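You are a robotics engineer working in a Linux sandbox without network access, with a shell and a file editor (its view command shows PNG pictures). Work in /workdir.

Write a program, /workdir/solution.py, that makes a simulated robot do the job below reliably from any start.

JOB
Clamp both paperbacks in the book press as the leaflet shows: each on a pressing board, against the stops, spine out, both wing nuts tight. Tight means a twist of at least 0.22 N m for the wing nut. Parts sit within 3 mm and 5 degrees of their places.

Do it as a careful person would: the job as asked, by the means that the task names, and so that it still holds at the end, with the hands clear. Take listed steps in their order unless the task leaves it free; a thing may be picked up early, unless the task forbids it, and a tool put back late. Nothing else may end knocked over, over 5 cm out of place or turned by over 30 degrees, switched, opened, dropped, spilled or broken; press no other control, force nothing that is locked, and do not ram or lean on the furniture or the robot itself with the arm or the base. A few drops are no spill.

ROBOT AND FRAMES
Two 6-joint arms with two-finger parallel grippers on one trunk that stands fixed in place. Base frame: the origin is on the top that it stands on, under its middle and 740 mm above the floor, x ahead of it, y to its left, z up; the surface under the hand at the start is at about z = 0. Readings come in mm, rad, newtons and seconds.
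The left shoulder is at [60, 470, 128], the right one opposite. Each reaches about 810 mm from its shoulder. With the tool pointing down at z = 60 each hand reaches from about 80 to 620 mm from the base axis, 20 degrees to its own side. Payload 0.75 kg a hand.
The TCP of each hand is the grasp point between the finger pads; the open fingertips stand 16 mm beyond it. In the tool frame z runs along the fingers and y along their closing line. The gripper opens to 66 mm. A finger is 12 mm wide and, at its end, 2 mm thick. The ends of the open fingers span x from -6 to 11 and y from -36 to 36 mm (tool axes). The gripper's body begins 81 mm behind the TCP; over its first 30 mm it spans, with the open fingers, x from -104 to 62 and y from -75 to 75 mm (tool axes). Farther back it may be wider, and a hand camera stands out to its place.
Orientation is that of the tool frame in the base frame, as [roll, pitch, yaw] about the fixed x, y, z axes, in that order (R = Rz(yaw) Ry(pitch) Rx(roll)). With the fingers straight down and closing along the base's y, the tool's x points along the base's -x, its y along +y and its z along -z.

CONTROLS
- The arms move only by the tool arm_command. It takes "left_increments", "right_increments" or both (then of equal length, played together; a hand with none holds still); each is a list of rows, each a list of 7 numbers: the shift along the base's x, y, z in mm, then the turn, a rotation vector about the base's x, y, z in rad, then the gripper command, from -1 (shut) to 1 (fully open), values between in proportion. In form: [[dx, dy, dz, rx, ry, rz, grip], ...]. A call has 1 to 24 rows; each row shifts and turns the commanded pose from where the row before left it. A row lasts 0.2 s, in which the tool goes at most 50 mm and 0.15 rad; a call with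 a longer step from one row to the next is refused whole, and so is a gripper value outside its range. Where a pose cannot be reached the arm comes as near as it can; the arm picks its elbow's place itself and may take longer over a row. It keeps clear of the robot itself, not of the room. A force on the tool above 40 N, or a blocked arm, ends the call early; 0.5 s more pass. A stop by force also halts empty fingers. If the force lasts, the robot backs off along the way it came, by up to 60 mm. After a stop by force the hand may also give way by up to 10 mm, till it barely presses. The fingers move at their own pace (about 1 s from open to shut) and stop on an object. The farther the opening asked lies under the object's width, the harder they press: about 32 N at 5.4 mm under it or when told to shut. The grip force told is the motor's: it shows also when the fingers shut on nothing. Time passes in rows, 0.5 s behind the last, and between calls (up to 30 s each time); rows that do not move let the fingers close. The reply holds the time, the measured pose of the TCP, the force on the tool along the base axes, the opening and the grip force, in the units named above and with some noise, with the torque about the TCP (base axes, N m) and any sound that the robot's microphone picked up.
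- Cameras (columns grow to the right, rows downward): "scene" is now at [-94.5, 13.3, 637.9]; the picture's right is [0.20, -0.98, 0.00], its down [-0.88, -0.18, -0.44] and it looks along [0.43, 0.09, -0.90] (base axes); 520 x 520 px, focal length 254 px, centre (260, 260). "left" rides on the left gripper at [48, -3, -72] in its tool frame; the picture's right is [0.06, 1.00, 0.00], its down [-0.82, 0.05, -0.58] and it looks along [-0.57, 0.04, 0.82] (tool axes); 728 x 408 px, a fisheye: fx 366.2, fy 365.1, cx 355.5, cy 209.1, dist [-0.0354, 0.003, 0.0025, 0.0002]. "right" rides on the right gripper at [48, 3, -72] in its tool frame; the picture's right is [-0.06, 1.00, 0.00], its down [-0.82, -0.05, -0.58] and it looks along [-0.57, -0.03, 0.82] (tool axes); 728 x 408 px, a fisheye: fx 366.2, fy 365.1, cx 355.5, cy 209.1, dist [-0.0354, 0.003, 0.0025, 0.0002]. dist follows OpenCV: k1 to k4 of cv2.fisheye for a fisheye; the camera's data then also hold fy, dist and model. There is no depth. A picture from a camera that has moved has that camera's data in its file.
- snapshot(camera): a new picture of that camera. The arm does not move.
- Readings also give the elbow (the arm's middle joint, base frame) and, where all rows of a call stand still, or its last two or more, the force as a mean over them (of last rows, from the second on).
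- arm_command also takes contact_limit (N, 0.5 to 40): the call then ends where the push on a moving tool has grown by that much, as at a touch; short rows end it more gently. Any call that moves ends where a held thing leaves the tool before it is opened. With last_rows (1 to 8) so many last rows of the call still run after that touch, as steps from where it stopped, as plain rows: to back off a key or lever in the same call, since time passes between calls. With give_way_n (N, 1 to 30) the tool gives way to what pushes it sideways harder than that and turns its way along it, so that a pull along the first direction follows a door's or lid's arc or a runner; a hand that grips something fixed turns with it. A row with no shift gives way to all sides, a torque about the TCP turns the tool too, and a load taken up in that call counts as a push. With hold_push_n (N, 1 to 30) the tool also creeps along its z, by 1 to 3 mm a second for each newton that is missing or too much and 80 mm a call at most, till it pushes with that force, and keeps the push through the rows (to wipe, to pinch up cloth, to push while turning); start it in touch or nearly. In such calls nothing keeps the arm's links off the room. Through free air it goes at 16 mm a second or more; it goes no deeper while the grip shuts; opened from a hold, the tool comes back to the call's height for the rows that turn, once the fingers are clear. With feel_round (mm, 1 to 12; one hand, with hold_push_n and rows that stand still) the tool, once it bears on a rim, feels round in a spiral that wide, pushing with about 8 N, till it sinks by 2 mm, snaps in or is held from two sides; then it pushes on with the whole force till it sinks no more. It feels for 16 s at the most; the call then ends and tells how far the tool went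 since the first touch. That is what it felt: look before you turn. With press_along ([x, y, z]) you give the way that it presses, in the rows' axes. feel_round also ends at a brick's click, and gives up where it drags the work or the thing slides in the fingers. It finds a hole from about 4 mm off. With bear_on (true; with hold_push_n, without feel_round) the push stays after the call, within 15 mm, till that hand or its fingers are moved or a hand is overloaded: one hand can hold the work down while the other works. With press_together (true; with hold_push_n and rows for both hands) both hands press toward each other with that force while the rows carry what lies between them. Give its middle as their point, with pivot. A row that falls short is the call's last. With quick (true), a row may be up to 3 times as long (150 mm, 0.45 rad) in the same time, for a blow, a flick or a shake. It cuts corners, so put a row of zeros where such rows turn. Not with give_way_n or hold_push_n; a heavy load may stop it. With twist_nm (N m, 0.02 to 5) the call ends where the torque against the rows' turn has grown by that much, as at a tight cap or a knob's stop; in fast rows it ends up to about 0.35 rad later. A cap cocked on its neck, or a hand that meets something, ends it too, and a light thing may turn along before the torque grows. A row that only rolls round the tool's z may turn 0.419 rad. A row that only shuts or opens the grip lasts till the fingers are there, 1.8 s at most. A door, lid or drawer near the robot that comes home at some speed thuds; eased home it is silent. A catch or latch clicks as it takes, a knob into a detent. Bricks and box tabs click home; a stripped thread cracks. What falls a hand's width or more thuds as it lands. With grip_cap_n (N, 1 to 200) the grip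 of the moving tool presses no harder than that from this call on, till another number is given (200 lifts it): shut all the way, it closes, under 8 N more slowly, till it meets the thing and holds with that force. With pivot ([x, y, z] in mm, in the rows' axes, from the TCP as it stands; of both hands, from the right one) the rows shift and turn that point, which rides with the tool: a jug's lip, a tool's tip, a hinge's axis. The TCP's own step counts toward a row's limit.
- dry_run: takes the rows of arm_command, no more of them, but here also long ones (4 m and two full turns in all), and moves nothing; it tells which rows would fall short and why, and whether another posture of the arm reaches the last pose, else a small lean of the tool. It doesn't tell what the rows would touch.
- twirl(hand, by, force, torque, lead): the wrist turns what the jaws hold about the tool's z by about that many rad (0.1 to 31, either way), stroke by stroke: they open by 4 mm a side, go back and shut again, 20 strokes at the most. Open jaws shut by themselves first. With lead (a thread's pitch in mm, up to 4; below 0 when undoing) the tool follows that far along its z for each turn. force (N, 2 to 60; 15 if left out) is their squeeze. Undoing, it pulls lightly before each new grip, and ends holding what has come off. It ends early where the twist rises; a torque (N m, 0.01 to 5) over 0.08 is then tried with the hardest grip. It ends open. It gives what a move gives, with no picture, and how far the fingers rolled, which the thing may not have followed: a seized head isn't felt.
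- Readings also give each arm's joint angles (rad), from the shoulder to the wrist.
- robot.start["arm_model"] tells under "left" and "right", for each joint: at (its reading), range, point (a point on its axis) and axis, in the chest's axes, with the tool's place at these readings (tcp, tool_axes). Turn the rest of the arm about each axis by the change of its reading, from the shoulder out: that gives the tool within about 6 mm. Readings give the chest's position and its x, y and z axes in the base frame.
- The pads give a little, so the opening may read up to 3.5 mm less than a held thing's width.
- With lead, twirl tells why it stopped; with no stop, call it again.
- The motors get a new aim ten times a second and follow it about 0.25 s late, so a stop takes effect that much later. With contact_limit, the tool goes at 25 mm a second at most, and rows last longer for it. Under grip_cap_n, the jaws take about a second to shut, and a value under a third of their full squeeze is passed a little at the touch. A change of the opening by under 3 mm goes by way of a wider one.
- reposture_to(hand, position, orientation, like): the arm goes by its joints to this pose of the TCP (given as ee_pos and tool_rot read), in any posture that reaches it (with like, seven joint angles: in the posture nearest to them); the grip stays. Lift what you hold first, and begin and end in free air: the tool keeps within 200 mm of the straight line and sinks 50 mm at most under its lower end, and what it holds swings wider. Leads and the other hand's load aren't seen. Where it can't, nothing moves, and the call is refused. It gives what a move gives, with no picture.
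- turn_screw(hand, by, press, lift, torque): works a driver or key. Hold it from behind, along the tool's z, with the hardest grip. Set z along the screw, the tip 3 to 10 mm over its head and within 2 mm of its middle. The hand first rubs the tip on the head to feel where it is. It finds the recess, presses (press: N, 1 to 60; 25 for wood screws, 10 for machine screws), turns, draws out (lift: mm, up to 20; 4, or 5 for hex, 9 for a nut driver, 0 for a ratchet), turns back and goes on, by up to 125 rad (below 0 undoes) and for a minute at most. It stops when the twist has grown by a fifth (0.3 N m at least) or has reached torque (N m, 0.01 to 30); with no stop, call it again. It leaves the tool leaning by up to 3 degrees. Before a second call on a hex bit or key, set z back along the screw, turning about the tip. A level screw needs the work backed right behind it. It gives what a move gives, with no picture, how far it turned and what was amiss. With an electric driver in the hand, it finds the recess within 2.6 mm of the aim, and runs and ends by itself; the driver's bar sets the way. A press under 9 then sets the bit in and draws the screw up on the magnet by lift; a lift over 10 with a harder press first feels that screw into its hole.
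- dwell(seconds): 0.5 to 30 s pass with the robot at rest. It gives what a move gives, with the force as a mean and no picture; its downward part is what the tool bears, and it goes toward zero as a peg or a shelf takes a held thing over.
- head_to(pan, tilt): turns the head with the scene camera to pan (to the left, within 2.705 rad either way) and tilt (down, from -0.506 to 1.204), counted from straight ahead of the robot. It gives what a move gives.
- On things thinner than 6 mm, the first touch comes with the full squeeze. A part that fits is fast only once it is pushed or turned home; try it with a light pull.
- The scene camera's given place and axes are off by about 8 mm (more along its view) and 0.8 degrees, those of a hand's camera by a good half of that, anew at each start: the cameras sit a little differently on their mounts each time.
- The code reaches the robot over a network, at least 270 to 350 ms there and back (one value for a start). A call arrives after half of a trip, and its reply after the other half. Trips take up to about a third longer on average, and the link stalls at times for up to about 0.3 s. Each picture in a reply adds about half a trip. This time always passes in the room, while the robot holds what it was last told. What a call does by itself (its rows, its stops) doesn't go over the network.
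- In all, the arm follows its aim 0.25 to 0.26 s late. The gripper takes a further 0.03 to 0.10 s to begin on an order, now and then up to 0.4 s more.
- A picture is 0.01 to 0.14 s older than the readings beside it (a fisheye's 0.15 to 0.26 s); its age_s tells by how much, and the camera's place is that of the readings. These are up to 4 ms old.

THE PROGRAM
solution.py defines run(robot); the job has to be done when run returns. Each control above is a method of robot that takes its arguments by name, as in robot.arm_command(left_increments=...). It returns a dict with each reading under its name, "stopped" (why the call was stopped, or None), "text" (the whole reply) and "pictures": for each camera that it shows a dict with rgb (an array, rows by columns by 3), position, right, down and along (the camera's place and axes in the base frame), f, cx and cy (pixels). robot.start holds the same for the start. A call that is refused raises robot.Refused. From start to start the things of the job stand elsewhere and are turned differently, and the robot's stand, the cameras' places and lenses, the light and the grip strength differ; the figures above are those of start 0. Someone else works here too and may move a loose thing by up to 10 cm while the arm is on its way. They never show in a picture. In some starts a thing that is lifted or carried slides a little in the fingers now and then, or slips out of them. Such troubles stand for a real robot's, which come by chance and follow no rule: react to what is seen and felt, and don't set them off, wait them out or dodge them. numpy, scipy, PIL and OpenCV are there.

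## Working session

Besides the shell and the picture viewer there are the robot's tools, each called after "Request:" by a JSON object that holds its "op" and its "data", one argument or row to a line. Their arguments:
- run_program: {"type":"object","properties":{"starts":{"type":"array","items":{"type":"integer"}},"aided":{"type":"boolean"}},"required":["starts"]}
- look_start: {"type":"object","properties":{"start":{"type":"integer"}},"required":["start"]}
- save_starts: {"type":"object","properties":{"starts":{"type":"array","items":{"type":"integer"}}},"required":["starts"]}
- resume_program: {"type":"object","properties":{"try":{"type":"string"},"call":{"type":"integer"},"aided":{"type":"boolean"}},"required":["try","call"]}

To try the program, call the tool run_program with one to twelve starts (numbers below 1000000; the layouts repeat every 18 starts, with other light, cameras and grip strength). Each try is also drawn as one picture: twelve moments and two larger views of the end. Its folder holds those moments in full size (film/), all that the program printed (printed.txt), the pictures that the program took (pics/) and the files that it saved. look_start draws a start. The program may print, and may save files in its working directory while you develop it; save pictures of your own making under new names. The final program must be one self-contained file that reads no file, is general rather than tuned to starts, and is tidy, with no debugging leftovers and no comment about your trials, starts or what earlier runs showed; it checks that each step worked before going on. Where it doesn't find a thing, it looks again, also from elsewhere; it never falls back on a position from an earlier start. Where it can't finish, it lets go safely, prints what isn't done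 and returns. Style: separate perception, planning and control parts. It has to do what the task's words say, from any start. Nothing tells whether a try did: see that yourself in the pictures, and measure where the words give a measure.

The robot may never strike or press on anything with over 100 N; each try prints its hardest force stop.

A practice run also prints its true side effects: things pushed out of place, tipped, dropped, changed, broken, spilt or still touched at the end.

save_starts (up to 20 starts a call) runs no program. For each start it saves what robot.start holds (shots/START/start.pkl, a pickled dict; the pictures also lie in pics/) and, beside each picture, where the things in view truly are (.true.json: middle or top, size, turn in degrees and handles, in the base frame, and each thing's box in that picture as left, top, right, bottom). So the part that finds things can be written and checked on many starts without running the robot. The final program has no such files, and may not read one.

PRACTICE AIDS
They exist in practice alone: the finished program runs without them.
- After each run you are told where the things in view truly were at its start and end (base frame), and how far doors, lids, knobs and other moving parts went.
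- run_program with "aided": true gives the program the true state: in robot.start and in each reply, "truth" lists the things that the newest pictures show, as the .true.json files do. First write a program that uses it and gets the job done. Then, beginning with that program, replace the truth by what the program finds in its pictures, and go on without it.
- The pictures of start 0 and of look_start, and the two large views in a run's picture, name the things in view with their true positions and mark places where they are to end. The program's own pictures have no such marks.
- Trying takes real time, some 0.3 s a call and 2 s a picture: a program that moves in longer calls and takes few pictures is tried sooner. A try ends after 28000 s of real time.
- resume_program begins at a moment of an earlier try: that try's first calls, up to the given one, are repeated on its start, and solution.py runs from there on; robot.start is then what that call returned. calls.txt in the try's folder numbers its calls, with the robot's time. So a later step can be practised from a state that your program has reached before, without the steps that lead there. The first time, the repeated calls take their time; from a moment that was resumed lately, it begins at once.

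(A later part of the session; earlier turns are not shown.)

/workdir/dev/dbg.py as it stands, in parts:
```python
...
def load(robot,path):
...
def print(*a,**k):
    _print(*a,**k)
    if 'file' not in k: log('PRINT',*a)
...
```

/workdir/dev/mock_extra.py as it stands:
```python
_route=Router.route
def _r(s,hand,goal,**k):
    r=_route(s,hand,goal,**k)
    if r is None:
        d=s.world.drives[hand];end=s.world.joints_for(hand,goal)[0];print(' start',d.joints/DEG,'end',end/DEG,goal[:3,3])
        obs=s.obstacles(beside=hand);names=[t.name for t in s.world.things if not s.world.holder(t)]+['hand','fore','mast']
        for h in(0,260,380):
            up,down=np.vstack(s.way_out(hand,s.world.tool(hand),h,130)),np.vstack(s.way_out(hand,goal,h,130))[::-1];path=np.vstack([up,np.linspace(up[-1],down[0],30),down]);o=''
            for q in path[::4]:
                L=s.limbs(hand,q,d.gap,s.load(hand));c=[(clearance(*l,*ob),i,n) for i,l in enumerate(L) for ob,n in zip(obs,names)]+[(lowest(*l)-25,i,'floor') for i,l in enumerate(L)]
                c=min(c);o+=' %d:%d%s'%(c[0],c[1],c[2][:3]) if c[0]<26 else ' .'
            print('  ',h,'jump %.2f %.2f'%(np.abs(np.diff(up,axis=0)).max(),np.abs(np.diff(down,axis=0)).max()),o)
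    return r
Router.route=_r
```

```bash
cd /workdir && cat src/f_drive.py src/h_hand.py src/j_skills.py
```

```text
# ============================================================================
# Control: one arm's motion
# ============================================================================

class Trouble(Exception):
    """A step didn't work out."""


def require(condition, complaint):
    if not condition:
        raise Trouble(complaint)


class Link:
    """The robot with its newest readings."""

    def __init__(self, robot):
        self.robot, self.readings = robot, dict(robot.start)

    def call(self, control, **arguments):
        try:
            reply = getattr(self.robot, control)(**arguments)
        except self.robot.Refused as refusal:
            raise Trouble(f"{control} was refused: {refusal}") from refusal
        self.readings.update(reply)
        return reply


class Drive:
    """Moves an arm's joint readings along paths, leading each joint by its friction and its load."""

    BAND = np.array([1.3, 12.5, 4.5, 0.8, 3.5, 2.8]) / 1000
    NOTCH = np.array([0.9, 1.0, 1.2, 1.8, 1.8, 1.8]) / 1000
    STIFFNESS = np.array([400, 380, 400, 150, 150, 60]) * 1000.0
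    OPEN = 66.0

    def __init__(self, link, hand):
        self.link, self.hand = link, hand
        self.arm = Kinematics(link.readings["arm_model"][hand], link.readings["chest position"])
        self.aim, self.sag, self.lead = self.joints, np.zeros(6), np.zeros(6)
        self.opening, self.anchored = self.OPEN, False

    def read(self, name):
        return np.array(self.link.readings[f"{self.hand}_{name}"])

    @property
    def joints(self):
        return self.read("joint angles")[self.arm.used] * self.arm.signs

    @property
    def gap(self):
        return float(self.read("finger_gap"))

    def anchor(self):
        """Makes the commanded pose a known one again, as it isn't at first and after a stop."""
        if not self.anchored:
            self.anchored, aim = True, self.joints + self.sag
            pose, like = self.arm.tool(aim), self.read("joint angles").tolist()
            self.link.call("reposture_to", hand=self.hand, position=pose[:3, 3].tolist(), like=like,
                           orientation=Rotation.from_matrix(pose[:3, :3]).as_euler("xyz").tolist())
            self.aim, self.lead = aim, np.zeros(6)

    def send(self, steps, **options):
        """Plays rows of shifts and turns; returns why they were stopped, if they were."""
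        grip = float(np.clip(2 * self.opening / self.OPEN - 1, -1, 1))
        rows = [[*map(float, step), grip] for step in steps]
        for first in range(0, len(rows), 24):
            reply = self.link.call("arm_command", **{f"{self.hand}_increments": rows[first:first + 24]}, **options)
            if reply["stopped"]:
                self.aim, self.lead, self.anchored = self.joints, np.zeros(6), False
                return reply["stopped"]
        return None

    def open_to(self, opening):
        if opening != self.opening:
            self.opening = opening
            self.send(np.zeros((1, 6)))

    def roll(self, angle, pace=0.4, **options):
        """Turns the last joint alone, clockwise as seen from behind the tool."""
        count, axis = int(abs(angle) / pace) + 1, self.arm.tool(self.aim)[:3, 2]
        self.aim = self.aim + angle * np.eye(6)[5]
        return self.send([np.r_[0 * Z, axis * angle / count]] * count + [np.zeros(6)] * 2, **options)

    @property
    def twist(self):
        """The torque that the last joint gives, clockwise as seen from behind the tool."""
        return float(-self.read("torque") @ self.arm.tool(self.joints)[:3, 2])

    def follow(self, path, touching=False, push=(0, 0, 0), rest=1, **options):
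        """Passes through these joint readings, one to a row, while a push of the tool (N) builds up.

        In touch with something, a lag isn't taken for sag.
        """
        start = previous = self.joints
        pose, steps, plain = self.arm.tool(self.aim), [], self.aim - self.lead
        side = np.clip((plain - start - self.sag) / self.BAND, -1, 1)
        needed = np.abs(np.array(path) - start).max(0) > self.NOTCH
        lead = np.r_[push, np.cross(pose[:3, 3], push)] @ self.arm.screws(start) / self.STIFFNESS
        for joints, fresh in zip(path, np.minimum(np.arange(1, len(path) + 1) / min(len(path), 4), 1)):
            side = np.clip(side + 2 * (joints - previous) / self.NOTCH, -1, 1)
            self.aim = np.where(needed, joints + self.sag + side * self.BAND, plain) + fresh * lead + (1 - fresh) * self.lead
            previous, before, pose = joints, pose, self.arm.tool(self.aim)
            step = np.concatenate([pose[:3, 3] - before[:3, 3], rotation_of(pose @ inverse(before))])
            parts = int(max(np.linalg.norm(step[:3]) / 49, np.linalg.norm(step[3:]) / 0.149)) + 1
            steps += [step / parts] * parts
        self.lead = lead
        stopped = self.send(steps + [np.zeros(6)] * rest, **options)
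        if not touching and not stopped:
            lag = self.aim - self.joints
            slid = np.abs(self.joints - start) > 3 * self.NOTCH
            self.sag = np.where(slid, lag - side * self.BAND, np.clip(self.sag, lag - self.BAND, lag + self.BAND))
        return stopped


class Hand:
    """Moves a tool to true poses."""

    def __init__(self, name, world, router):
        self.name, self.world, self.router, self.drive = name, world, router, world.drives[name]

    @property
    def pose(self):
        return self.world.tool(self.name)

    @property
    def home(self):
        shoulder = self.drive.arm.shoulder
        return pointing((shoulder[0] + 210, 1.06 * shoulder[1], 300), Y, -Z)

    def paced(self, leg, pace):
        """A leg as rows of at most so many mm, that begin and end softly."""
        tools = [self.drive.arm.tool(joints) for joints in leg]
        gaps = np.array([separation(a, b) for a, b in zip(tools, tools[1:])])
        efforts = np.maximum.reduce([gaps[:, 0], 280 * gaps[:, 1], 260 * np.abs(np.diff(leg, axis=0)).max(1)])
        along = np.append(0, np.cumsum(efforts + 1e-9))
        count = int(np.ceil(along[-1] / pace)) + 2 * (along[-1] > 12)
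        speeds = np.minimum(np.minimum(np.arange(count), np.arange(count)[::-1]) + 1, 3)
        marks = along[-1] * np.cumsum(speeds) / speeds.sum()
        return list(np.column_stack([np.interp(marks, along, column) for column in np.transpose(leg)]))

    def holding_at(self, pose):
        """The tool pose that brings the held thing to this pose."""
        return pose @ inverse(self.world.values[self.world.held(self.name)])

    def go(self, path, **options):
        """Follows joint readings; goes on after an alarm about a lost load if the fingers still have it."""
        gap, load = self.drive.gap, self.world.held(self.name)
        stopped = self.drive.follow(path, **options)
        if stopped and "left the tool" in stopped and abs(self.drive.gap - gap) < 2:
            nearest = np.abs(np.array(path) - self.drive.joints).max(1).argmin()
            stopped = self.drive.follow(path[nearest:], **options)
        if load and (stopped or options.get("touching")):
            self.world.doubt(load, spread((0.8, 0.2, 0.8), (0.4, 2, 0.4), inverse(self.world.values[load])))
        require(not stopped, f"the {self.name} hand was {stopped}")

    def travel(self, goal):
        """Goes to a pose in free air, or as near as the arm reaches, round what is in the way."""
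        self.drive.anchor()
        legs = self.router.route(self.name, self.router.drawn_in(self.name, goal))
        require(legs, f"the {self.name} hand has no free way")
        self.go([row for leg in legs for row in self.paced(leg, 24.0 if self.world.held(self.name) else 34.0)], rest=2)

    def park(self):
        if separation(self.pose, self.home)[0] > 40:
            self.travel(self.home)

    def glide(self, *goals, pace=12.0, **options):
        """Goes along straight lines."""
        poses = [self.pose, *goals]
        path = np.vstack([self.router.line(self.name, a, b) for a, b in zip(poses, poses[1:])])
        require(np.abs(np.diff(path, axis=0)).max() < 0.3, f"the {self.name} arm can't follow the line")
        self.go(self.paced(path, pace), **options)

    def trace(self, poses, **options):
        """Passes through tool poses, one to a row, in touch with something."""
        self.go(self.world.joints_for(self.name, poses)[0], touching=True, **options)

    def settle(self, goal, within=0.8, tries=4, lever=100.0):
        """Goes to a pose and corrects till it is off by no more than this sideways."""
        for _ in range(tries):
            off = goal[:3, 3] - self.pose[:3, 3]
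            if max(np.hypot(*off[:2]), abs(off[2]) / 1.5, lever * separation(goal, self.pose)[1]) < within:
                break
            self.glide(goal, pace=8.0)

    def withdraw(self, distance):
        self.glide(self.router.drawn_in(self.name, self.pose @ shift(-distance * Z)))

    def lift(self, height, **options):
        self.glide(self.router.drawn_in(self.name, shift(height * Z) @ self.pose), **options)


# ============================================================================
# Control: finding, taking and setting down things
# ============================================================================

class Handler:
    """Knows the things on the table and gets any of them into a hand that can put it in its place."""

    def __init__(self, robot):
        self.link = Link(robot)
        self.world = World({hand: Drive(self.link, hand) for hand in HANDS})
        self.eyes, self.router = Eyes(self.link, self.world), Router(self.world)
        self.planner = Planner(self.world, self.router)
        self.hands = {hand: Hand(hand, self.world, self.router) for hand in HANDS}
        self.press, self.leaflet = Thing("press", press_shape(), [shift(0, 0, 0)]), Thing("leaflet", leaflet_shape())
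        self.boards, self.nuts = [make_board(), make_board()], [make_nut(), make_nut()]
        self.books, self.platen = [make_book("green"), make_book("pink")], make_platen()
        self.kinds = [[self.press], self.boards, self.books[:1], self.books[1:], [self.platen], self.nuts]
        self.rack, self.grasps = Thing("parts holder", rack_shape()), {}

    @property
    def stack(self):
        """The press and what lies in it."""
        return [self.press] + [thing for thing, carrier in self.world.carrier.items() if carrier is self.press]

    @property
    def stack_top(self):
        return BED + sum(PLATEN_THICK if thing is self.platen else np.ptp(thing.shape.bounds[:, 2])
                         for thing in self.stack[1:] if thing not in self.nuts)

    def kind_of(self, thing):
        return next(kind for kind in self.kinds if thing in kind)

    def middle_of(self, thing):
        return carry(self.world.pose(thing), thing.shape.bounds.mean(0))

    def use(self, name):
        """Gives a hand the room to work in."""
        self.hands[HANDS[name == "left"]].park()
        return self.hands[name]

    def park(self):
        for hand in self.hands.values():
            hand.park()

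    def scan(self, pan=0.0, tilt=1.0):
        """Brings all loose things up to date from a scene picture, with the hands out of the way."""
        world = self.world
        self.park()
        self.link.call("head_to", pan=pan, tilt=tilt)
        picture = self.eyes.picture("scene")
        for kind in self.kinds:
            for thing in kind:
                loose = thing in world.values and thing not in world.carrier
                if loose and not self.eyes.see(picture, thing) and thing is not self.press:
                    world.forget(thing)
            self.eyes.find(picture, kind)
        if self.rack not in world.values and all(book in world.values for book in self.books):
            rack = rack_under(*map(world.pose, self.books))
            if rack is not None:
                world.place(self.rack, rack, (12, 12, 0.5), (0.2, 0.2, 3))
                self.eyes.see(picture, self.rack, roving=False)
        leaflet = find_leaflet(picture, world.camera("scene", picture))
        if leaflet is not None:
            world.place(self.leaflet, leaflet, 10, 3)
        return picture

    def search(self, thing):
        """Looks round with the head, then with the hands, till the thing is known."""
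        known, kind = self.world.values, self.kind_of(thing)
        for pan, tilt in ((0.0, 1.0), (0.5, 1.0), (-0.5, 1.0), (0.0, 1.2)):
            if thing not in known:
                self.eyes.find(self.scan(pan, tilt), kind, [self.stack_top])
        places = [np.array([x, y, 0]) for x, y in itertools.product((400, 200, 560), (-280, -80, 120, 340))]
        for place in [self.world.pose(self.press)[:3, 3]] * 2 * (self.press in known) + places:
            name = HANDS[int(place[1] < 0)]
            if thing not in known and self.view(name, place, 330, [self.world.tool(name)]):
                self.eyes.find(self.eyes.picture(name), kind, [10.0, BED, self.stack_top])
        require(thing in known, f"the {thing.name} isn't to be seen")

    def view(self, name, point, distance, unlike=()):
        """Aims a hand's camera at a point, if it can."""
        tool = self.planner.viewpoint(name, point, distance, unlike)
        if tool is not None:
            hand = self.use(name)
            hand.travel(tool)
            hand.drive.open_to(Drive.OPEN)
        return tool is not None

    def inspect(self, hand, thing):
        """Makes sure of where a thing is, from elsewhere if need be; tells whether the first look did."""
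        views = []
        for name in (hand.name, hand.name, *HANDS):
            if views and not self.view(name, self.middle_of(thing), 230, views):
                continue
            if self.eyes.look(name, thing, besides=[other for other in self.stack if other is not thing]):
                return not views
            views.append(self.world.tool(name))
        self.world.forget(thing)
        raise Trouble(f"the {thing.name} isn't where it was put")

    def calibrate(self):
        """Finds each arm's and camera's errors by looking at the press from several sides."""
        world, press = self.world, self.press
        for name in HANDS:
            self.eyes.check_fingers(name)
        self.search(press)
        world.place(press, levelled(world.pose(press), 0), (30, 30, 0.4), (0.15, 0.15, 5))
        for name in HANDS:
            views, seen = [], 0
            for thing in [press, self.platen, *self.boards, press] * 2:
                while seen < 4 and thing in world.values and self.view(name, self.middle_of(thing), 290, views):
                    views.append(world.tool(name))
                    if not self.eyes.look(name, thing):
                        break
                    seen += 1
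            require(seen, f"the {name} hand's camera sees nothing that it knows")

    def fetch(self, thing, targets):
        """Takes a thing so that a hand can bring it to one of the targets; returns the hand and that target."""
        for _ in range(8):
            self.search(thing)
            leg = self.planner.next_leg(thing, targets())
            if leg is None:
                places = self.free_places(thing)
                self.search(thing)
                leg = self.planner.next_leg(thing, targets(), places)
            require(leg, f"no hand can bring the {thing.name} to its place")
            hand = self.use(leg.hand)
            if self.world.holder(thing) or self.take(hand, thing, leg.grasp):
                if leg.final:
                    return hand, leg.stop.poses[0]
                self.set_down(hand, leg.stop.poses[0])
        raise Trouble(f"the {thing.name} doesn't stay where it was")

    def free_places(self, thing):
        """Where a thing may stand for a while: on the bare table, and a nut also on the platen's handle."""
        places = self.planner.free_places(thing, self.eyes.bare_table(self.scan()))
        if thing in self.nuts and self.platen in self.stack:
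            handle = self.world.pose(self.platen)
            places += [stop_at(handle @ flat(x, 0, HANDLE_TOP, yaw), 2 * Planner.REGRASP, 24)
                       for x in (-35, 0, 35) for yaw in np.arange(0, 360, 15) * DEG]
        return places

    def take(self, hand, thing, grasp):
        """Grasps a thing and lifts it, unless it is in the press; gives up if it isn't where the grasp was planned."""
        world, planned, stowed = self.world, self.world.pose(thing), thing in self.stack
        beside = [self.rack] * (thing in self.nuts and self.rack in world.values)
        for back in (110, 45, 24):
            tool = world.pose(thing) @ grasp.pose @ shift(-back * Z)
            if back > 30:
                hand.travel(tool)
            else:
                hand.settle(tool, 2.0, 2)
            hand.drive.open_to(grasp.opening)
            picture = self.eyes.picture(hand.name)
            if not self.eyes.see(picture, thing):
                world.forget(thing)
                self.eyes.find(picture, self.kind_of(thing))
                return False
            for other in beside:
                self.eyes.see(picture, other, roving=False)
            distance, angle = separation(planned, world.pose(thing))
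            if distance > 35 or angle > 0.35 or not self.planner.serves(thing, stop_at(world.pose(thing)), hand.name, grasp, -2.0):
                return False
        hand.settle(world.pose(thing) @ grasp.pose, 1.2, 3)
        hand.drive.open_to(0)
        require(abs(hand.drive.gap - grasp.width + 1) < 3.5, f"the fingers missed the {thing.name}")
        in_tool = inverse(hand.pose) @ world.pose(thing)
        in_tool = shift(-carry(in_tool, grasp.pose[:3, 3])[1] * Y) @ in_tool
        world.place(thing, in_tool, 1.5, 2.0, hand.name)
        self.grasps[hand.name] = grasp
        if not stowed:
            hand.lift(40, pace=8.0)
        self.check_hold(hand)
        return True

    def has_hold(self, hand):
        return hand.drive.gap > self.grasps[hand.name].width - 5

    def check_hold(self, hand, besides=()):
        """Makes sure that a hand still has its thing, and sees how it lies in the fingers."""
        thing = self.world.held(hand.name)
        require(self.has_hold(hand), f"the {thing.name} slipped out")
        self.eyes.look(hand.name, thing, besides=besides)

    def set_down(self, hand, pose):
        """Stands the held thing on what is below this pose."""
        hand.travel(hand.holding_at(shift(40 * Z) @ pose))
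        self.check_hold(hand)
        hand.settle(hand.holding_at(shift(8 * Z) @ pose), 1.5, 3)
        hand.glide(hand.holding_at(shift(-1.5 * Z) @ pose), pace=3.0, touching=True)
        thing = self.let_go(hand)
        self.world.place(thing, shift(*(self.world.pose(thing) - pose)[:2, 3], 0) @ pose, (2, 2, 0.7), (0.7, 0.7, 3))
        hand.withdraw(40)
        if not self.eyes.look(hand.name, thing):
            self.world.forget(thing)

    def let_go(self, hand):
        thing = self.world.held(hand.name)
        self.world.place(thing, self.world.pose(thing), 3, 3)
        hand.drive.open_to(self.grasps[hand.name].opening)
        return thing
```

```bash
cd /workdir && cat src/k_job.py dev/dbg.py
```

```text
# ============================================================================
# The job
# ============================================================================

class Job(Handler):
    """The leaflet's steps. Each can be taken up again from wherever it broke off."""

    SNUG, TIGHT = 0.24, 0.48

    def in_press(self, thing):
        return inverse(self.world.pose(self.press)) @ self.world.pose(thing)

    def on_press(self, hand, pose):
        """The tool pose that brings the held thing to a pose in the press's frame."""
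        return hand.holding_at(self.world.pose(self.press) @ pose)

    def stow(self, thing, pose=None):
        """Takes a thing to lie in the press from now on."""
        self.world.place(thing, self.in_press(thing) if pose is None else pose, (1.5, 1.5, 1), 1, self.press)

    # ---- Boards and platen

    def holes(self, plate):
        return carry(self.in_press(plate), [-STUD_X * X, STUD_X * X])

    def plate_level(self, plate):
        return self.holes(plate)[:, 2].max()

    def on_studs(self, thing):
        if thing not in (*self.boards, self.platen) or thing not in self.world.values:
            return False
        astray = np.abs(np.abs(self.holes(thing)[:, :2]) - (STUD_X, 0)).max()
        return astray < 7 and BED - 6 < self.plate_level(thing) < STUD_TOP - 5

    def plate_goal(self, hand, level, x=0.0, y=0.0, twist=0.0):
        """The tool pose that has the held plate square to the press, the nearer way round."""
        yaw = np.pi * round(yaw_of(self.in_press(self.world.held(hand.name))) / np.pi)
        return self.on_press(hand, flat(x, y, level, yaw + twist))

    def rub(self, hand, level, centre, size, force):
        """Rubs the held plate round while it presses down."""
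        hand.trace([self.plate_goal(hand, level, *point) for point in centre + wiggle(size)], push=-force * Z)
        self.check_hold(hand, self.stack)

    def thread_plate(self, hand, plate, seat):
        """Brings the held plate over the studs and gets their tips into its holes."""
        self.eyes.look("scene", self.press)
        yaw = np.pi * round(yaw_of(inverse(self.world.pose(self.press)) @ seat) / np.pi)
        for aside in (-75, 75):
            tool = self.on_press(hand, flat(0, aside, STUD_TOP + 25, yaw))
            if self.planner.choose([(0, hand.name, [tool])], [plate], margin=10.0)[0]:
                hand.travel(tool)
                self.check_hold(hand, self.stack)
        hand.travel(self.on_press(hand, flat(0, 0, STUD_TOP + 14, yaw)))
        self.check_hold(hand, self.stack)
        for guess in guesses():
            hand.settle(self.plate_goal(hand, STUD_TOP + 2.5, *guess), 0.6)
            self.rub(hand, STUD_TOP - 1, guess, 1.4, 7.0)
            if STUD_TOP - 5 < self.plate_level(plate) < STUD_TOP - 1:
                self.rub(hand, STUD_TOP - 5, guess, 1.4, 7.0)
            if self.plate_level(plate) < STUD_TOP - 5:
                return
        raise Trouble(f"the {plate.name} doesn't go on the studs")

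    def lower_plate(self, hand, plate, height):
        """Takes the held plate down the studs, rubbing it free where it sticks."""
        stuck, reached = 0, self.plate_level(plate)
        while reached > height + 2 + min(stuck, 3) and hand.pose[2, 3] - FINGERTIP > BED + 1:
            require(stuck < 8, f"the {plate.name} sticks on the studs")
            level = max(reached - 30, THREAD_END if reached > THREAD_END - 2 else 0, height)
            if not stuck and reached > level + 3.5:
                hand.glide(self.plate_goal(hand, level), pace=4.0, touching=True, push=-2 * Z)
                self.check_hold(hand, self.stack)
            else:
                self.rub(hand, max(reached - 2, height), np.zeros(3), min(1.4 + 0.4 * stuck, 2.8), 7.0 + stuck)
            before, reached = reached, self.plate_level(plate)
            stuck = stuck + 1 if reached > before - 2.5 else 0
        hand.glide(self.plate_goal(hand, reached), touching=True)

    def fit_plate(self, plate, height):
        """Threads a board or the platen on both studs and lays it at this height."""
        hand, seat = self.fetch(plate, lambda: plate_stops(self.world.pose(self.press), height))
        if not self.on_studs(plate):
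            self.thread_plate(hand, plate, seat)
        self.lower_plate(hand, plate, height)
        self.let_go(hand)
        self.stow(plate, flat(0, 0, height, np.pi * round(yaw_of(self.in_press(plate)) / np.pi)))
        hand.lift(STUD_TOP + 35 - hand.pose[2, 3] + FINGERTIP)
        self.inspect(hand, plate)
        require(np.abs(self.holes(plate)[:, 2] - height).max() < 3, f"the {plate.name} doesn't lie flat")

    # ---- Books

    def misfit(self, book, height):
        """A book's offsets from its seat along and across the press, and its turn."""
        return to_twist(inverse(book_seat(book, height)) @ self.in_press(book))[[0, 1, 5]]

    def lay_book(self, book, height):
        """Stands a book on its fore edge on the board and lets the spine down on the lower finger."""
        hand, pose = self.fetch(book, lambda: book_stops(self.world.pose(self.press), book, height))
        tilt = angle_between(pose[:3, 2], Z)
        tilted = book_tilted(book, height, tilt)
        hand.travel(self.on_press(hand, shift(35 * Z) @ tilted @ shift(-70 * Y)))
        self.eyes.look("scene", self.press, besides=[book])
        self.check_hold(hand, self.stack)
        hand.settle(self.on_press(hand, shift(18 * Z) @ tilted @ shift(-25 * Y)), 2.0, 2)
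        self.check_hold(hand, self.stack)
        hand.settle(self.on_press(hand, shift(6 * Z) @ tilted), 0.8)
        self.check_hold(hand, self.stack)
        hand.settle(self.on_press(hand, shift(4 * Z) @ tilted), 0.6)
        hand.glide(self.on_press(hand, tilted), pace=1.5, touching=True, push=-3 * Z)
        start, spread_by, press = hand.pose, (Drive.OPEN - hand.drive.gap) / 2, self.world.pose(self.press)
        self.stow(book, book_tilted(book, height, 0))
        self.world.doubt(book, self.world.upright(book, (3, 4, 0), (0, 0, 3)))
        hand.drive.open_to(Drive.OPEN)
        edge = np.array([0, -BOOK_WIDTH / 2, book.shape.bounds[0, 2]])
        support = carry(press @ tilted, edge - spread_by * Z)
        arc = np.linspace(tilt - np.arctan2(spread_by, BOOK_WIDTH), -3 / BOOK_WIDTH, 6)
        poses = [shift(carry(press @ book_tilted(book, height, angle), edge) - support) @ start for angle in arc]
        hand.glide(*poses, pace=4.0)
        hand.settle(poses[-1], 1.5, 2)
        hand.glide(shift(-30 * press[:3, 1]) @ poses[-1], pace=6.0)
        hand.withdraw(50)
        self.inspect(hand, book)

    def push_book(self, book, height, side):
        """Pushes a book's spine till the fore edge is stopped, or an end till it lies in the middle."""
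        world, seat = self.world, book_seat(book, height)
        x, y, yaw = self.misfit(book, height)
        ended = seat @ (shift(0, y, 0) if side else shift(x, 0, 0))
        short = (side * x if side else -y) + 33 * abs(yaw) + 7
        name, tools = self.planner.choose(pushes(world.pose(self.press) @ ended @ book_face(side), short), [book])
        if not name:
            return False
        hand, tool = self.use(name), inverse(world.pose(self.press) @ ended @ book_face(side)) @ tools[1]

        def goal(ahead, up=0.0):
            return world.pose(self.press) @ ended @ book_face(side) @ shift(0, ahead, up) @ tool

        hand.travel(goal(-short - 15, 55))
        hand.drive.open_to(Drive.OPEN)
        require(self.eyes.look(name, self.press, besides=self.stack[1:]), "the press is out of sight")
        hand.settle(goal(-short), 1.2, 3)
        if side:
            hand.glide(goal(-1.9), pace=1.5)
            hand.glide(goal(-0.4), pace=1.0)
        else:
            hand.glide(goal(2.5), pace=2.5, touching=True)
        hand.glide(goal(-12), goal(-25, 55))
        self.stow(book, ended)
        world.doubt(book, world.upright(book, (2, 2, 0), (0, 0, 2)))
        self.inspect(hand, book)
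        return True

    def seat_book(self, book, height):
        """Lays a book on its board and brings it against the stops and to the middle."""
        if book not in self.stack:
            self.lay_book(book, height)
        for _ in range(4):
            require(self.push_book(book, height, 0), f"no hand reaches the spine of the {book.name}")
            x, y, yaw = self.misfit(book, height)
            if abs(x) > 1.6 and self.push_book(book, height, np.sign(x)):
                continue
            if abs(x) < 3 and y > -4.0 and abs(yaw) < 2 * DEG:
                return
        raise Trouble(f"the {book.name} doesn't come to its place")

    # ---- Wing nuts

    def nut_level(self, nut):
        return self.in_press(nut)[2, 3]

    def start_nut(self, nut):
        """Sets a nut on the tip of a free stud."""
        taken = [np.sign(self.in_press(other)[0, 3]) for other in self.nuts if other in self.stack]
        sides = [side for side in (-1, 1) if side not in taken]
        hand, seat = self.fetch(nut, lambda: nut_stops(self.world.pose(self.press), sides))
        seat, around = levelled(inverse(self.world.pose(self.press)) @ seat, 0), [self.press, self.platen]
        side = np.sign(seat[0, 3])

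        def goal(level, x=0.0, y=0.0):
            return self.on_press(hand, shift(x, y, 0) @ on_stud(side, level, yaw_of(seat)))

        hand.travel(goal(STUD_TOP + 40))
        self.check_hold(hand, around)
        hand.settle(goal(STUD_TOP + 12), 1.0)
        self.check_hold(hand, around)
        for guess in guesses()[:, :2]:
            hand.settle(goal(STUD_TOP + 3, *guess), 0.6)
            hand.trace([goal(STUD_TOP - 3, *guess + point[:2]) for point in wiggle(1.0)], push=-5 * Z)
            self.check_hold(hand, around)
            if self.nut_level(nut) < STUD_TOP - 2.5:
                break
        require(self.nut_level(nut) < STUD_TOP - 2.5, "the wing nut doesn't go on the stud")
        hand.glide(hand.pose, touching=True)
        self.let_go(hand)
        self.stow(nut, on_stud(side, THREAD_START, yaw_of(self.in_press(nut))))
        self.world.doubt(nut, self.world.upright(nut, (0, 0, 1.5), (2, 2, 4)))
        hand.withdraw(25)
        self.inspect(hand, nut)

    def reach_nut(self, nut):
        """Sets the fingertips between the wings of a nut on its stud; returns the hand."""
        name, lean = self.planner.turner(nut)
        require(name, "no hand can turn the wing nut")
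        hand = self.use(name)

        def entry():
            tools = between_wings(self.world.pose(nut), lean) @ np.array([turn(0 * Z), turn(np.pi * Z)])
            return tools[np.abs(self.world.joints_for(name, tools)[0][:, 5] + ROLL_END - np.pi / 2).argmin()]

        def wind_up():
            hand.drive.anchor()
            hand.drive.roll(self.world.joints_for(name, entry())[0][5] - hand.drive.joints[5])

        for _ in range(3):
            above = entry() @ shift(-25 * Z)
            if separation(hand.pose, above)[0] < 10 and angle_between(hand.pose[:3, 2], above[:3, 2]) < 0.1:
                wind_up()
            else:
                hand.travel(above)
            hand.drive.open_to(STROKE_GAP)
            if self.inspect(hand, nut):
                if separation(hand.pose, entry())[1] > 0.3:
                    wind_up()
                hand.settle(entry(), 1.5, 3)
                return hand
        raise Trouble("the wing nut is out of sight")

    def turn_nut(self, nut, limit=None):
        """Gives a nut up to half a turn; with a limit by steps, and tells whether its twist reached that."""
        hand = self.reach_nut(nut)
        drive, start = hand.drive, hand.drive.joints[5]
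        end = min(start + FREE_ROLL + np.pi, ROLL_END)
        if limit is None:
            reached = bool(drive.roll(end - start, 0.25, twist_nm=self.SNUG))
        else:
            stopped = drive.roll(FREE_ROLL - 10 * DEG)
            for _ in range(50):
                if stopped or drive.twist >= limit or drive.joints[5] > end - 0.1:
                    break
                stopped = drive.roll((12 if drive.twist < 0.17 else 3) * DEG)
            astray = np.hypot(*(inverse(self.world.pose(nut)) @ hand.pose @ shift(FINGERTIP * Z))[:2, 3])
            reached = drive.twist >= limit and astray < 7
        turned = max(drive.joints[5] - start - FREE_ROLL, 0)
        self.world.values[nut] = self.world.values[nut] @ flat(0, 0, -PITCH * turned / (2 * np.pi), -turned)
        self.world.doubt(nut, self.world.upright(nut, (0.1, 0.1, 0.2), (0.5, 0.5, 10)))
        if drive.roll(-0.4):
            drive.roll(-0.2)
        hand.glide(hand.pose @ shift(-24 * Z))
        return reached

    def screw_on(self, nut, height):
        """Starts a nut and runs it down to just over the platen at this height."""
        if nut not in self.stack:
            self.start_nut(nut)
        for _ in range(24):
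            level, astray = self.nut_level(nut), np.hypot(*np.abs(self.in_press(nut)[:2, 3]) - (STUD_X, 0))
            if astray > 6 or level > STUD_TOP:
                self.world.place(nut, self.world.pose(nut), 3, 3)
                raise Trouble("the wing nut isn't on its stud")
            if level < height + 2.2 or (self.turn_nut(nut) and level < height + 3.5):
                return
        raise Trouble("the wing nut doesn't run down")

    def tighten(self, height):
        """Keeps the platen level by always turning the higher nut, and raises the twist by turns."""
        for limit in (self.SNUG, self.TIGHT, 0.9 * self.TIGHT):
            loose = list(self.nuts)
            for _ in range(14):
                if loose:
                    nut = max(loose, key=self.nut_level)
                    if self.turn_nut(nut, limit):
                        loose.remove(nut)
            require(not loose, "a wing nut doesn't get tight")
        require(all(self.nut_level(nut) < height + 2.5 for nut in self.nuts), "a wing nut is stuck above the platen")

    # ---- The whole

    def steps(self):
        """What is to be done, in words and as calls."""
        steps, height = [("find the press", self.calibrate)], BED
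        for which, board, book in zip(("first", "second"), self.boards, self.books):
            steps.append((f"put in the {which} board", functools.partial(self.fit_plate, board, height)))
            steps.append((f"put in the {book.name}", functools.partial(self.seat_book, book, height + BOARD_THICK)))
            height += BOARD_THICK + np.ptp(book.shape.bounds[:, 2])
        steps.append(("put on the platen", functools.partial(self.fit_plate, self.platen, height)))
        for which, nut in zip(("first", "second"), self.nuts):
            steps.append((f"screw on the {which} wing nut", functools.partial(self.screw_on, nut, height + PLATEN_THICK)))
        return steps + [("tighten the wing nuts", functools.partial(self.tighten, height + PLATEN_THICK))]

    def attempt(self, step):
        """Does a step, getting clear and beginning again after trouble; tells whether it was done."""
        for _ in range(4):
            try:
                step()
                return True
            except Trouble as trouble:
                print(f"Trouble: {trouble}.")
                for hand in self.hands.values():
                    with contextlib.suppress(Trouble):
                        self.get_clear(hand)
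        return False

    def get_clear(self, hand):
        """Backs a hand out of whatever it is at; it keeps what it has a hold of."""
        thing = self.world.held(hand.name)
        hand.drive.send(np.zeros((4, 6)))
        if thing and self.has_hold(hand):
            if not self.on_studs(thing):
                hand.lift(25)
            self.check_hold(hand, self.stack)
        elif separation(hand.pose, hand.home)[0] > 40:
            if thing:
                self.world.forget(thing)
            if not hand.drive.opening:
                hand.drive.open_to(min(hand.drive.gap + 14, Drive.OPEN))
            hand.withdraw(35)
            hand.lift(40)

    def leave(self):
        """Sets down what the hands still hold and takes them out of the way."""
        for hand in self.hands.values():
            thing = self.world.held(hand.name)
            if thing and not self.on_studs(thing):
                with contextlib.suppress(Trouble):
                    leg = self.planner.next_leg(thing, self.free_places(thing))
                    require(leg, f"there is no place for the {thing.name}")
                    self.set_down(hand, leg.stop.poses[0])
            if self.world.held(hand.name):
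                self.let_go(hand)
                with contextlib.suppress(Trouble):
                    self.get_clear(hand)
        self.attempt(self.park)


def run(robot):
    job = Job(robot)
    steps = job.steps()
    while steps and job.attempt(steps[0][1]):
        steps.pop(0)
    job.leave()
    print("Not done: " + ", ".join(words for words, _ in steps) + "." if steps else "Both paperbacks are clamped.")
import time,pickle
np.set_printoptions(suppress=True,precision=1,linewidth=190)
_log=open('log.txt','w');_t0=time.time();_S={}
def log(*a):
    print('[%3d]'%_S.get('n',0),*a,file=_log);_log.flush()
def tw(T): return to_twist(T)*[1,1,1,1/DEG,1/DEG,1/DEG]
_call=Link.call
def _c(self,control,**k):
    r=_call(self,control,**k);_S['n']=_S.get('n',0)+1;_S['link']=self
    if r.get('stopped'): log('STOPPED',control,r['stopped'])
    for w in('thud','click','crack','sound'):
        if w in r.get('text',''): log('SOUND',[l for l in r['text'].split('\n') if w in l]);break
    if r.get('truth'): _S.setdefault('truth',{}).update({n:[t for t in r['truth'] if t['name']==n] for n in{t['name'] for t in r['truth']}})
    return r
Link.call=_c
def truth(name):
    return [(t['centre'],t['yaw'],t['tilt']) for t in _S.get('truth',{}).get(name,[])]
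_pic=Eyes.picture
def _p(self,name,**k):
    p=_pic(self,name,**k);p.n=_S['n'];p.k=_S['k']=_S.get('k',0)+1;p.over=p.data['rgb'][:,:,::-1].copy();return p
Eyes.picture=_p
def _draw(p,shape,T,col,screens=()):
    s=Sighting(p,shape,T,screens)
    for x in s.pixels[s.clear]: cv2.circle(p.over,tuple((x*8).round().astype(int)),6,col,-1,cv2.LINE_AA,3)
    cv2.imwrite('ov_%04d_%s.jpg'%(p.n,p.name),p.over[::-1,::-1] if p.name!='scene' else p.over,[1,88])
_match=match
def match(picture,shape,expected,cov,screens=()):
    f=_match(picture,shape,expected,cov,screens)
    if _S.get('record'):
        with open('matches.pkl','ab') as o: pickle.dump(dict(n=picture.n,k=picture.k,name=picture.name,clear=np.packbits(picture.clear>0),white=_S['job'].eyes.white[picture.name],what=_S.get('what'),colour=shape.colour,expected=expected,cov=cov,screens=[(a.boxes,b) for a,b in screens],pose=f.pose,share=f.share,count=f.count,contrast=f.contrast),o)
    _S.setdefault('fits',[]).append(f);return f
_see=Eyes.see
def _s(self,p,thing,**k):
    _S['what']=thing.name;w=self.world;rel=w.relation(p.name,p,thing);P0=w.pose(thing);_S['fits']=[];sc=self.screens(p,[thing]);cov=w.covariance.copy()
    f=_see(self,p,thing,**k);g=f or _S['fits'][0]
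    c2=w.covariance;w.covariance=cov;chi=w.weigh(g,rel)[2];w.covariance=c2
    _draw(p,thing.shape,g.pose,(0,0,255) if f else (255,0,255),sc)
    _S['what']=None;P=w.pose(thing);mid=shift(thing.shape.bounds.mean(0))
    log(' see',p.name,thing.name,'OK' if f else 'FAIL',' '.join('(%d %.2f %.2f)'%(x.count,x.share,x.contrast) for x in _S['fits']),'chi %.0f'%chi,'d',tw(inverse(rel[0]@mid)@g.pose@mid),'at',(P@mid)[:3,3],'yaw %.1f'%(yaw_of(P)/DEG),'up',P[:3,2]/DEG,('held %s'%tw(_S['job'].grasps[w.holder(thing)].pose@w.values[thing]) if w.holder(thing) else ''))
    return f
Eyes.see=_s
def state(h,goal=None,tag=''):
    d=h.drive;P=h.pose
    log(tag,h.name,'at',P[:3,3],('err %s %s'%(P[:3,3]-goal[:3,3],rotation_of(P@inverse(goal))/DEG) if goal is not None else ''),'F',d.read('contact_force'),'T',np.array2string(d.read('torque'),precision=2),'gap',d.gap,d.read('grasp_force'))
def calib(w):
    for h in HANDS: log(h,'off',w.values[h,'offsets']/DEG,'sd',np.sqrt(np.diag(w.covariance)[w.slots[h,'offsets']])/DEG,'mount',tw(inverse(MOUNTS[h])@w.values[h,'mount']),'slack',tw(w.values[h,'slack']))
    log('scene',tw(w.values['scene']))

_leg=Planner.next_leg
def _l(self,thing,targets,between=()):
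    t=time.process_time();r=_leg(self,thing,targets,between)
    log('PLAN',thing.name,'places',len(between),'%.1fs'%(time.process_time()-t),r and (r.hand,'grasp',[i for i,g in enumerate(thing.grasps) if g is r.grasp],'final' if r.final else 'via',tw(r.stop.poses[0])))
    return r
Planner.next_leg=_l
def everything(j): return [j.press,j.leaflet]+j.boards+j.books+[j.platen]+j.nuts+[j.rack]
def save(j,tag):
    E=everything(j);k=lambda x:E.index(x) if isinstance(x,Thing) else x;w=j.world
    d=dict(values={k(a):v for a,v in w.values.items()},slots={k(a):v for a,v in w.slots.items()},cov=w.covariance,carrier={k(a):k(b) for a,b in w.carrier.items()},last=w.last,
      drives={h:(x.aim,x.sag,x.opening,x.lead) for h,x in w.drives.items()},readings={a:v for a,v in j.link.readings.items() if a!='truth'},white=j.eyes.white,grasps={h:tuple(g) for h,g in j.grasps.items()},n=_S['n'],extra=_S.get('extra'))
    pickle.dump(d,open('%s.pkl'%tag,'wb'));log('SAVED',tag,'call',_S['n'])
def load(robot,path):
    d=pickle.load(open(path,'rb'))
    class R:
        start={**d['readings'],**{k:v for k,v in robot.start.items() if k!='pictures'},'pictures':pickle.load(open('/workdir/shots/0/start.pkl','rb'))['pictures']}
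        def __getattr__(s,n): return getattr(robot,n)
    j=Job(R());E=everything(j);k=lambda x:E[x] if isinstance(x,int) else x;w=j.world
    w.values={k(a):v for a,v in d['values'].items()};w.slots={k(a):v for a,v in d['slots'].items()};w.covariance=d['cov'];w.carrier={k(a):k(b) for a,b in d['carrier'].items()};w.last=d['last']
    for h,x in w.drives.items():
        x.aim,x.sag,x.opening,x.lead=d['drives'][h];log(h,'joint diff',(x.joints-np.array(d['readings'][h+'_joint angles'])[x.arm.used]*x.arm.signs)*1000)
    j.eyes.white=d['white'];j.grasps={h:Grasp(*g) for h,g in d['grasps'].items()};_S['n']=d['n'];_S['job']=j;_S['extra']=d.get('extra')
    return j

_follow=Drive.follow
def _fo(self,path,touching=False,**k):
    q0=self.joints;r=_follow(self,path,touching,**k)
    if _S.get('record'):
        with open('drive.pkl','ab') as o: pickle.dump(dict(n=_S['n'],hand=self.hand,q0=q0,goal=np.array(path[-1]),before=np.array(path[max(-2,-len(path))]),q=self.joints,aim=self.aim,sag=self.sag,touching=touching,F=self.read('contact_force'),T=self.read('torque'),tool=self.arm.tool(self.joints),screws=self.arm.screws(self.joints),held=getattr(_S['job'].world.held(self.hand),'name',None)),o)
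    return r
Drive.follow=_fo

import traceback
_print=print
def print(*a,**k):
    _print(*a,**k)
    if 'file' not in k: log('PRINT',*a)
def _wrap(cls,name,before=None,after=None):
    f=getattr(cls,name)
    @functools.wraps(f)
    def g(self,*a,**k):
        if before: before(self,*a,**k)
        r=f(self,*a,**k)
        if after: after(self,r,*a,**k)
        return r
    setattr(cls,name,g)
def _ch(j,r,hand,*a,**k):
    t=j.world.held(hand.name);state(hand,None,'hold')
    if np.hypot(*j.in_press(t)[:2,3])<160: log('   in press',t.name,tw(j.in_press(t)),'holes %s'%j.holes(t)[:,2] if t in j.boards+[j.platen] else '')
_wrap(Job,'check_hold',after=_ch)
_wrap(Job,'inspect',after=lambda j,r,h,t:log('INSPECT',t.name,r,tw(j.in_press(t))))
_wrap(Job,'push_book',before=lambda j,b,h,s:log('PUSH',s,j.misfit(b,h)/(1,1,DEG)))
_wrap(Job,'seat_book',after=lambda j,r,b,h:log('SEATED',j.misfit(b,h)/(1,1,DEG)))
_wrap(Job,'get_clear',before=lambda j,h:state(h,None,'CLEAR'))
_wrap(Job,'calibrate',after=lambda j,r:calib(j.world))
_wrap(Job,'scan',after=lambda j,r,*a:log('SCAN',[(t.name[:5],list(map(round,j.middle_of(t))),round(yaw_of(j.world.pose(t))/DEG)) for t in j.world.things if t not in j.world.carrier]))
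_wrap(Planner,'turner',after=lambda p,r,n:_S.__setitem__('turner',r))
def _rn(j,h,n):
    _S['rolls']=[];_S['j6']=h.drive.joints[5];_S['off']=(inverse(j.world.pose(n))@h.pose@shift(16*Z))[:3,3]
_wrap(Job,'reach_nut',after=_rn)
_wrap(Drive,'roll',after=lambda d,r,a,*x,**k:_S.setdefault('rolls',[]).append('%.0f:%.2f'%((d.joints[5]-_S.get('j6',0))/DEG,d.twist)))
_wrap(Job,'turn_nut',after=lambda j,r,n,limit=None:log('TURN',j.nuts.index(n),_S['turner'][0],'lean %.0f'%(np.linalg.norm(_S['turner'][1])/DEG),'limit',limit,r,'level %.1f'%j.nut_level(n),'off',_S['off'],' '.join(_S['rolls'])))
def _at(j,step):
    _S['job']=j;_S['step']=_S.get('step',-1)+1;log('STEP',_S['step'],getattr(step,'func',step).__name__,'t',j.link.readings['time_s'],'cpu %.0f'%time.process_time())
    if _S['step']: save(j,'step%d'%_S['step'])
_wrap(Job,'attempt',before=_at)
_run=run
def run(robot):
    _S['step']=-1;_S['n']=0;_S['record']=type(robot).__name__!='Mock'
    try: _run(robot)
    except Exception: print(traceback.format_exc()[-700:])
def resume(robot,path,step):
    j=load(robot,path);steps=j.steps()[step:];_S['step']=step-1
    try:
        while steps and j.attempt(steps[0][1]): steps.pop(0)
        j.leave();print('left',len(steps))
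    except Exception: print(traceback.format_exc()[-700:])
```

```bash
cd /workdir && cat dev/mock.py dev/plan_test.py; ls shots/13 shots/13/pics; cat shots/13/pics/*scene*.true.json | python -c "
import json,sys
d=json.load(sys.stdin)
for t in (d if isinstance(d,list) else d.get('things',d)): print(str(t)[:250])
" | head -20
```

```text
import sys;args=sys.argv[1:];__name__='x'
exec(open('/workdir/dev/plan_test.py').read())
VERB=args and args[0]=='-v'
def log(*a):
    if VERB: _print(*a)
    elif a[0]=='PLAN' and a[-1]: _print(a[1][:2]+':'+a[-1][0][0].upper()+str(a[-1][2]),end=' ')
    elif a[0]=='TURN' and _S.get('lt')!=(a[1],a[3]) and a[5] is None: _S['lt']=(a[1],a[3]);_print(a[2][0],a[3],end=' ')
if VERB: args=args[1:]
class Mock:
    Refused=Exception
    def __init__(s,k):
        s.start=pickle.load(open(f'/workdir/shots/{k}/start.pkl','rb'));s.r={a:b for a,b in s.start.items() if a!='pictures'};s.k=k;s.rows=0;s.calls=0
        s.arm={h:Kinematics(s.r['arm_model'][h],s.r['chest position']) for h in HANDS}
        s.T={h:s.arm[h].tool(np.array(s.r[h+'_joint angles'])[s.arm[h].used]*s.arm[h].signs) for h in HANDS}
    def arm_command(s,**k):
        s.calls+=1
        for h in HANDS:
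            rows=k.get(h+'_increments',[]);assert len(rows)<=24
            for r in rows:
                s.rows+=1;assert np.linalg.norm(r[:3])<=50 and np.linalg.norm(r[3:6])<=.419,r
                T=turn(r[3:6])@s.T[h];T[:3,3]=s.T[h][:3,3]+r[:3];s.T[h]=T
                q,sp=s.arm[h].solve(T)
                if (sp<0 or s.arm[h].room(q)<0) and not hasattr(s,'said'): s.said=1;print('  OUT OF REACH',h,sp,q,sys._getframe(5).f_code.co_name)
                s.r[h+'_joint angles']=list(np.insert(q*s.arm[h].signs,2,0));g=33*(r[6]+1)
                if g<1:
                    j=_S['job'];w=j.world;th=w.held(h)
                    g=j.grasps[h].width if th else min([(np.dot((1,60),separation(w.pose(t)@x.pose,T)),x.width) for t in w.things for x in t.grasps])[1]
                s.r[h+'_finger_gap']=g
            if rows:
                j=_S['job'];tz=0;T=s.T[h]
                for n in j.nuts:
                    if n in j.stack and separation(j.world.pose(n),T)[0]<38 and j.nut_level(n)<121.9 and rows[0][3:6]@T[:3,2]>0: tz=.5
                s.r[h+'_torque']=list(-tz*T[:3,2])
        return dict(s.r)
    def reposture_to(s,**k): return dict(s.r)
    def head_to(s,**k): return dict(s.r)
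    def dwell(s,**k): return dict(s.r)
    def snapshot(s,camera): s.calls+=1;return dict(stopped=None,pictures=s.start['pictures'])
Drive.BAND=Drive.BAND*1e-6
class FP:
    def __init__(s,n): s.name=n;s.given_pose=np.eye(4)
Eyes.picture=lambda s,n,**k:(s.link.call('snapshot',camera=n),FP(n))[1];Eyes.see=lambda s,p,t,**k:True;Eyes.check_fingers=lambda s,h:True
def _f(s,p,things,floors=None):
    j=_S['job'];E=everything(j)
    for t in things:
        if t not in s.world.values: s.world.place(t,_S['w0'].values[_S['E0'][E.index(t)]],1,1)
Eyes.find=_f
def find_leaflet(p,c): return _S['w0'].values[_S['E0'][1]]
def save(*a):pass
if os.path.exists('/workdir/dev/mock_extra.py'): exec(open('/workdir/dev/mock_extra.py').read())
for k in map(int,args):
    j0,bare=make(k);_S['w0']=j0.world;_S['E0']=everything(j0);Eyes.bare_table=lambda s,p:bare
    m=Mock(k);t=time.time();run(m);print('start',k,'calls',m.calls,'rows',m.rows,'%.0fs'%(time.time()-t),flush=True)
import os,sys;os.makedirs('/tmp/w',exist_ok=True);os.chdir('/tmp/w')
import json,glob
src=open('/workdir/solution.py').read();exec(src)
def log(*a):pass
def layout(s):
    T={}
    for f in glob.glob(f'/workdir/shots/{s}/pics/*.true.json'):
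        for t in json.load(open(f))['things']: T[(t['name'],tuple(t['centre']))]=t
    return list(T.values())
def truepose(t):
    x,y,z=t['centre'];n=t['name'];a=t['yaw']*DEG
    if 'paperback' in n: return flat(x,y,z-.5,a-np.pi/2)@STANDING
    T=flat(x,y,z,a)
    if n=='wing nut' and t['tilt']>30: T=T@turn(t['tilt']*DEG*X)
    return T@shift(0,0,-t['size'][2]/2)
def make(s):
    class R: start=pickle.load(open(f'/workdir/shots/{s}/start.pkl','rb'))
    j=Job(R());w=j.world;L=layout(s);by=lambda n:[t for t in L if t['name']==n]
    for n,ths in(('press base',[j.press]),('pressing board',j.boards),('green paperback',j.books[:1]),('pink paperback',j.books[1:]),('press platen',[j.platen]),('wing nut',j.nuts),('book press leaflet',[j.leaflet])):
        for t,th in zip(by(n),ths): w.place(th,truepose(t),1,1)
    if j.leaflet not in w.values: w.place(j.leaflet,flat(540 if s==6 else 630,100,0,-np.pi/2),1,1)
    h=by('press parts holder')[0];w.place(j.rack,flat(*h['centre'][:2],0,h['yaw']*DEG),1,1)
    boxes=[(inverse(flat(*t['centre'],t['yaw']*DEG)),np.array(t['size'][:2])/2+18) for t in L if t['name'] in('press base','press parts holder','board rest','book press leaflet','press platen')]
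    def bare(p):
        ok=(np.hypot(p[...,0],p[...,1])>66)&((p[...,0]>0)|(abs(p[...,1])>70))&(p[...,0]>-80)
        for T,h in boxes: ok&=(np.abs(carry(T,p)[...,:2])>h).any(-1)
        return ok
    return j,bare
shots/13:
pics
start.pkl

shots/13/pics:
000_left.json
000_left.png
000_left.true.json
000_right.json
000_right.png
000_right.true.json
000_scene.json
000_scene.png
000_scene.true.json
{'name': 'press base', 'centre': [262.0, 148.0, 67.0], 'size': [240.0, 140.0, 134.0], 'yaw': 37.0, 'tilt': 0, 'foot_top_z': [0.0, 134.0], 'box': [219, 251, 281, 331]}
{'name': 'pressing board', 'centre': [302.0, 459.0, 27.0], 'size': [232.0, 88.0, 9.0], 'yaw': -103.0, 'tilt': 0, 'foot_top_z': [22.0, 31.0], 'box': [145, 248, 199, 280]}
{'name': 'green paperback', 'centre': [410.0, -85.0, 61.0], 'size': [20.0, 105.0, 148.0], 'yaw': -90.0, 'tilt': 90, 'foot_top_z': [8.0, 113.0], 'box': [314, 240, 329, 290]}
{'name': 'pressing board', 'centre': [417.0, 432.0, 27.0], 'size': [232.0, 88.0, 9.0], 'yaw': -103.0, 'tilt': 0, 'foot_top_z': [22.0, 31.0], 'box': [166, 230, 217, 258]}
{'name': 'pink paperback', 'centre': [410.0, -140.0, 61.0], 'size': [17.0, 105.0, 148.0], 'yaw': -90.0, 'tilt': 90, 'foot_top_z': [8.0, 113.0], 'box': [330, 242, 345, 293]}
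{'name': 'press platen', 'centre': [267.0, -170.0, 43.0], 'size': [232.0, 88.0, 42.0], 'yaw': -90.0, 'tilt': 0, 'foot_top_z': [22.0, 64.0], 'box': [306, 292, 383, 329]}
{'name': 'wing nut', 'centre': [369.0, -201.0, 20.0], 'size': [43.0, 17.0, 24.0], 'yaw': -105.0, 'tilt': 0, 'foot_top_z': [8.0, 32.0], 'box': [346, 283, 359, 291]}
{'name': 'wing nut', 'centre': [519.0, -219.0, 7.0], 'size': [43.0, 17.0, 24.0], 'yaw': 66.0, 'tilt': 117, 'foot_top_z': [-6.0, 20.0], 'box': [349, 255, 360, 262]}
{'name': 'press parts holder', 'centre': [355.0, -170.0, 15.0], 'size': [240.0, 280.0, 30.0], 'yaw': -90.0, 'tilt': 0, 'foot_top_z': [0.0, 30.0], 'box': [303, 255, 381, 338]}
{'name': 'book press leaflet', 'centre': [629.0, 164.0, 133.0], 'size': [420.0, 193.0, 265.0], 'yaw': -89.0, 'tilt': 0, 'foot_top_z': [0.0, 265.0], 'box': [216, 157, 329, 248]}
{'name': 'chalk packet', 'centre': [680.0, -335.0, 70.0], 'size': [85.0, 95.0, 28.0], 'yaw': -93.0, 'tilt': 0, 'foot_top_z': [56.0, 84.0], 'box': [381, 217, 401, 237]}
{'name': 'eraser packet', 'centre': [680.0, -335.0, 42.0], 'size': [85.0, 95.0, 28.0], 'yaw': -88.0, 'tilt': 0, 'foot_top_z': [28.0, 56.0], 'box': [382, 235, 399, 242]}
{'name': 'staple packet', 'centre': [680.0, -335.0, 14.0], 'size': [85.0, 95.0, 28.0], 'yaw': -91.0, 'tilt': 0, 'foot_top_z': [0.0, 28.0], 'box': [370, 227, 395, 247]}
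{'name': 'book pocket packet', 'centre': [660.0, -455.0, 85.0], 'size': [110.0, 130.0, 34.0], 'yaw': -88.0, 'tilt': 0, 'foot_top_z': [68.0, 102.0], 'box': [414, 220, 446, 248]}
{'name': 'carbon paper packet', 'centre': [660.0, -455.0, 51.0], 'size': [110.0, 130.0, 34.0], 'yaw': -91.0, 'tilt': 0, 'foot_top_z': [34.0, 68.0], 'box': [401, 233, 439, 254]}
{'name': 'board rest', 'centre': [359.0, 445.0, 11.0], 'size': [240.0, 220.0, 22.0], 'yaw': -103.0, 'tilt': 0, 'foot_top_z': [0.0, 22.0], 'box': [139, 230, 223, 290]}
```

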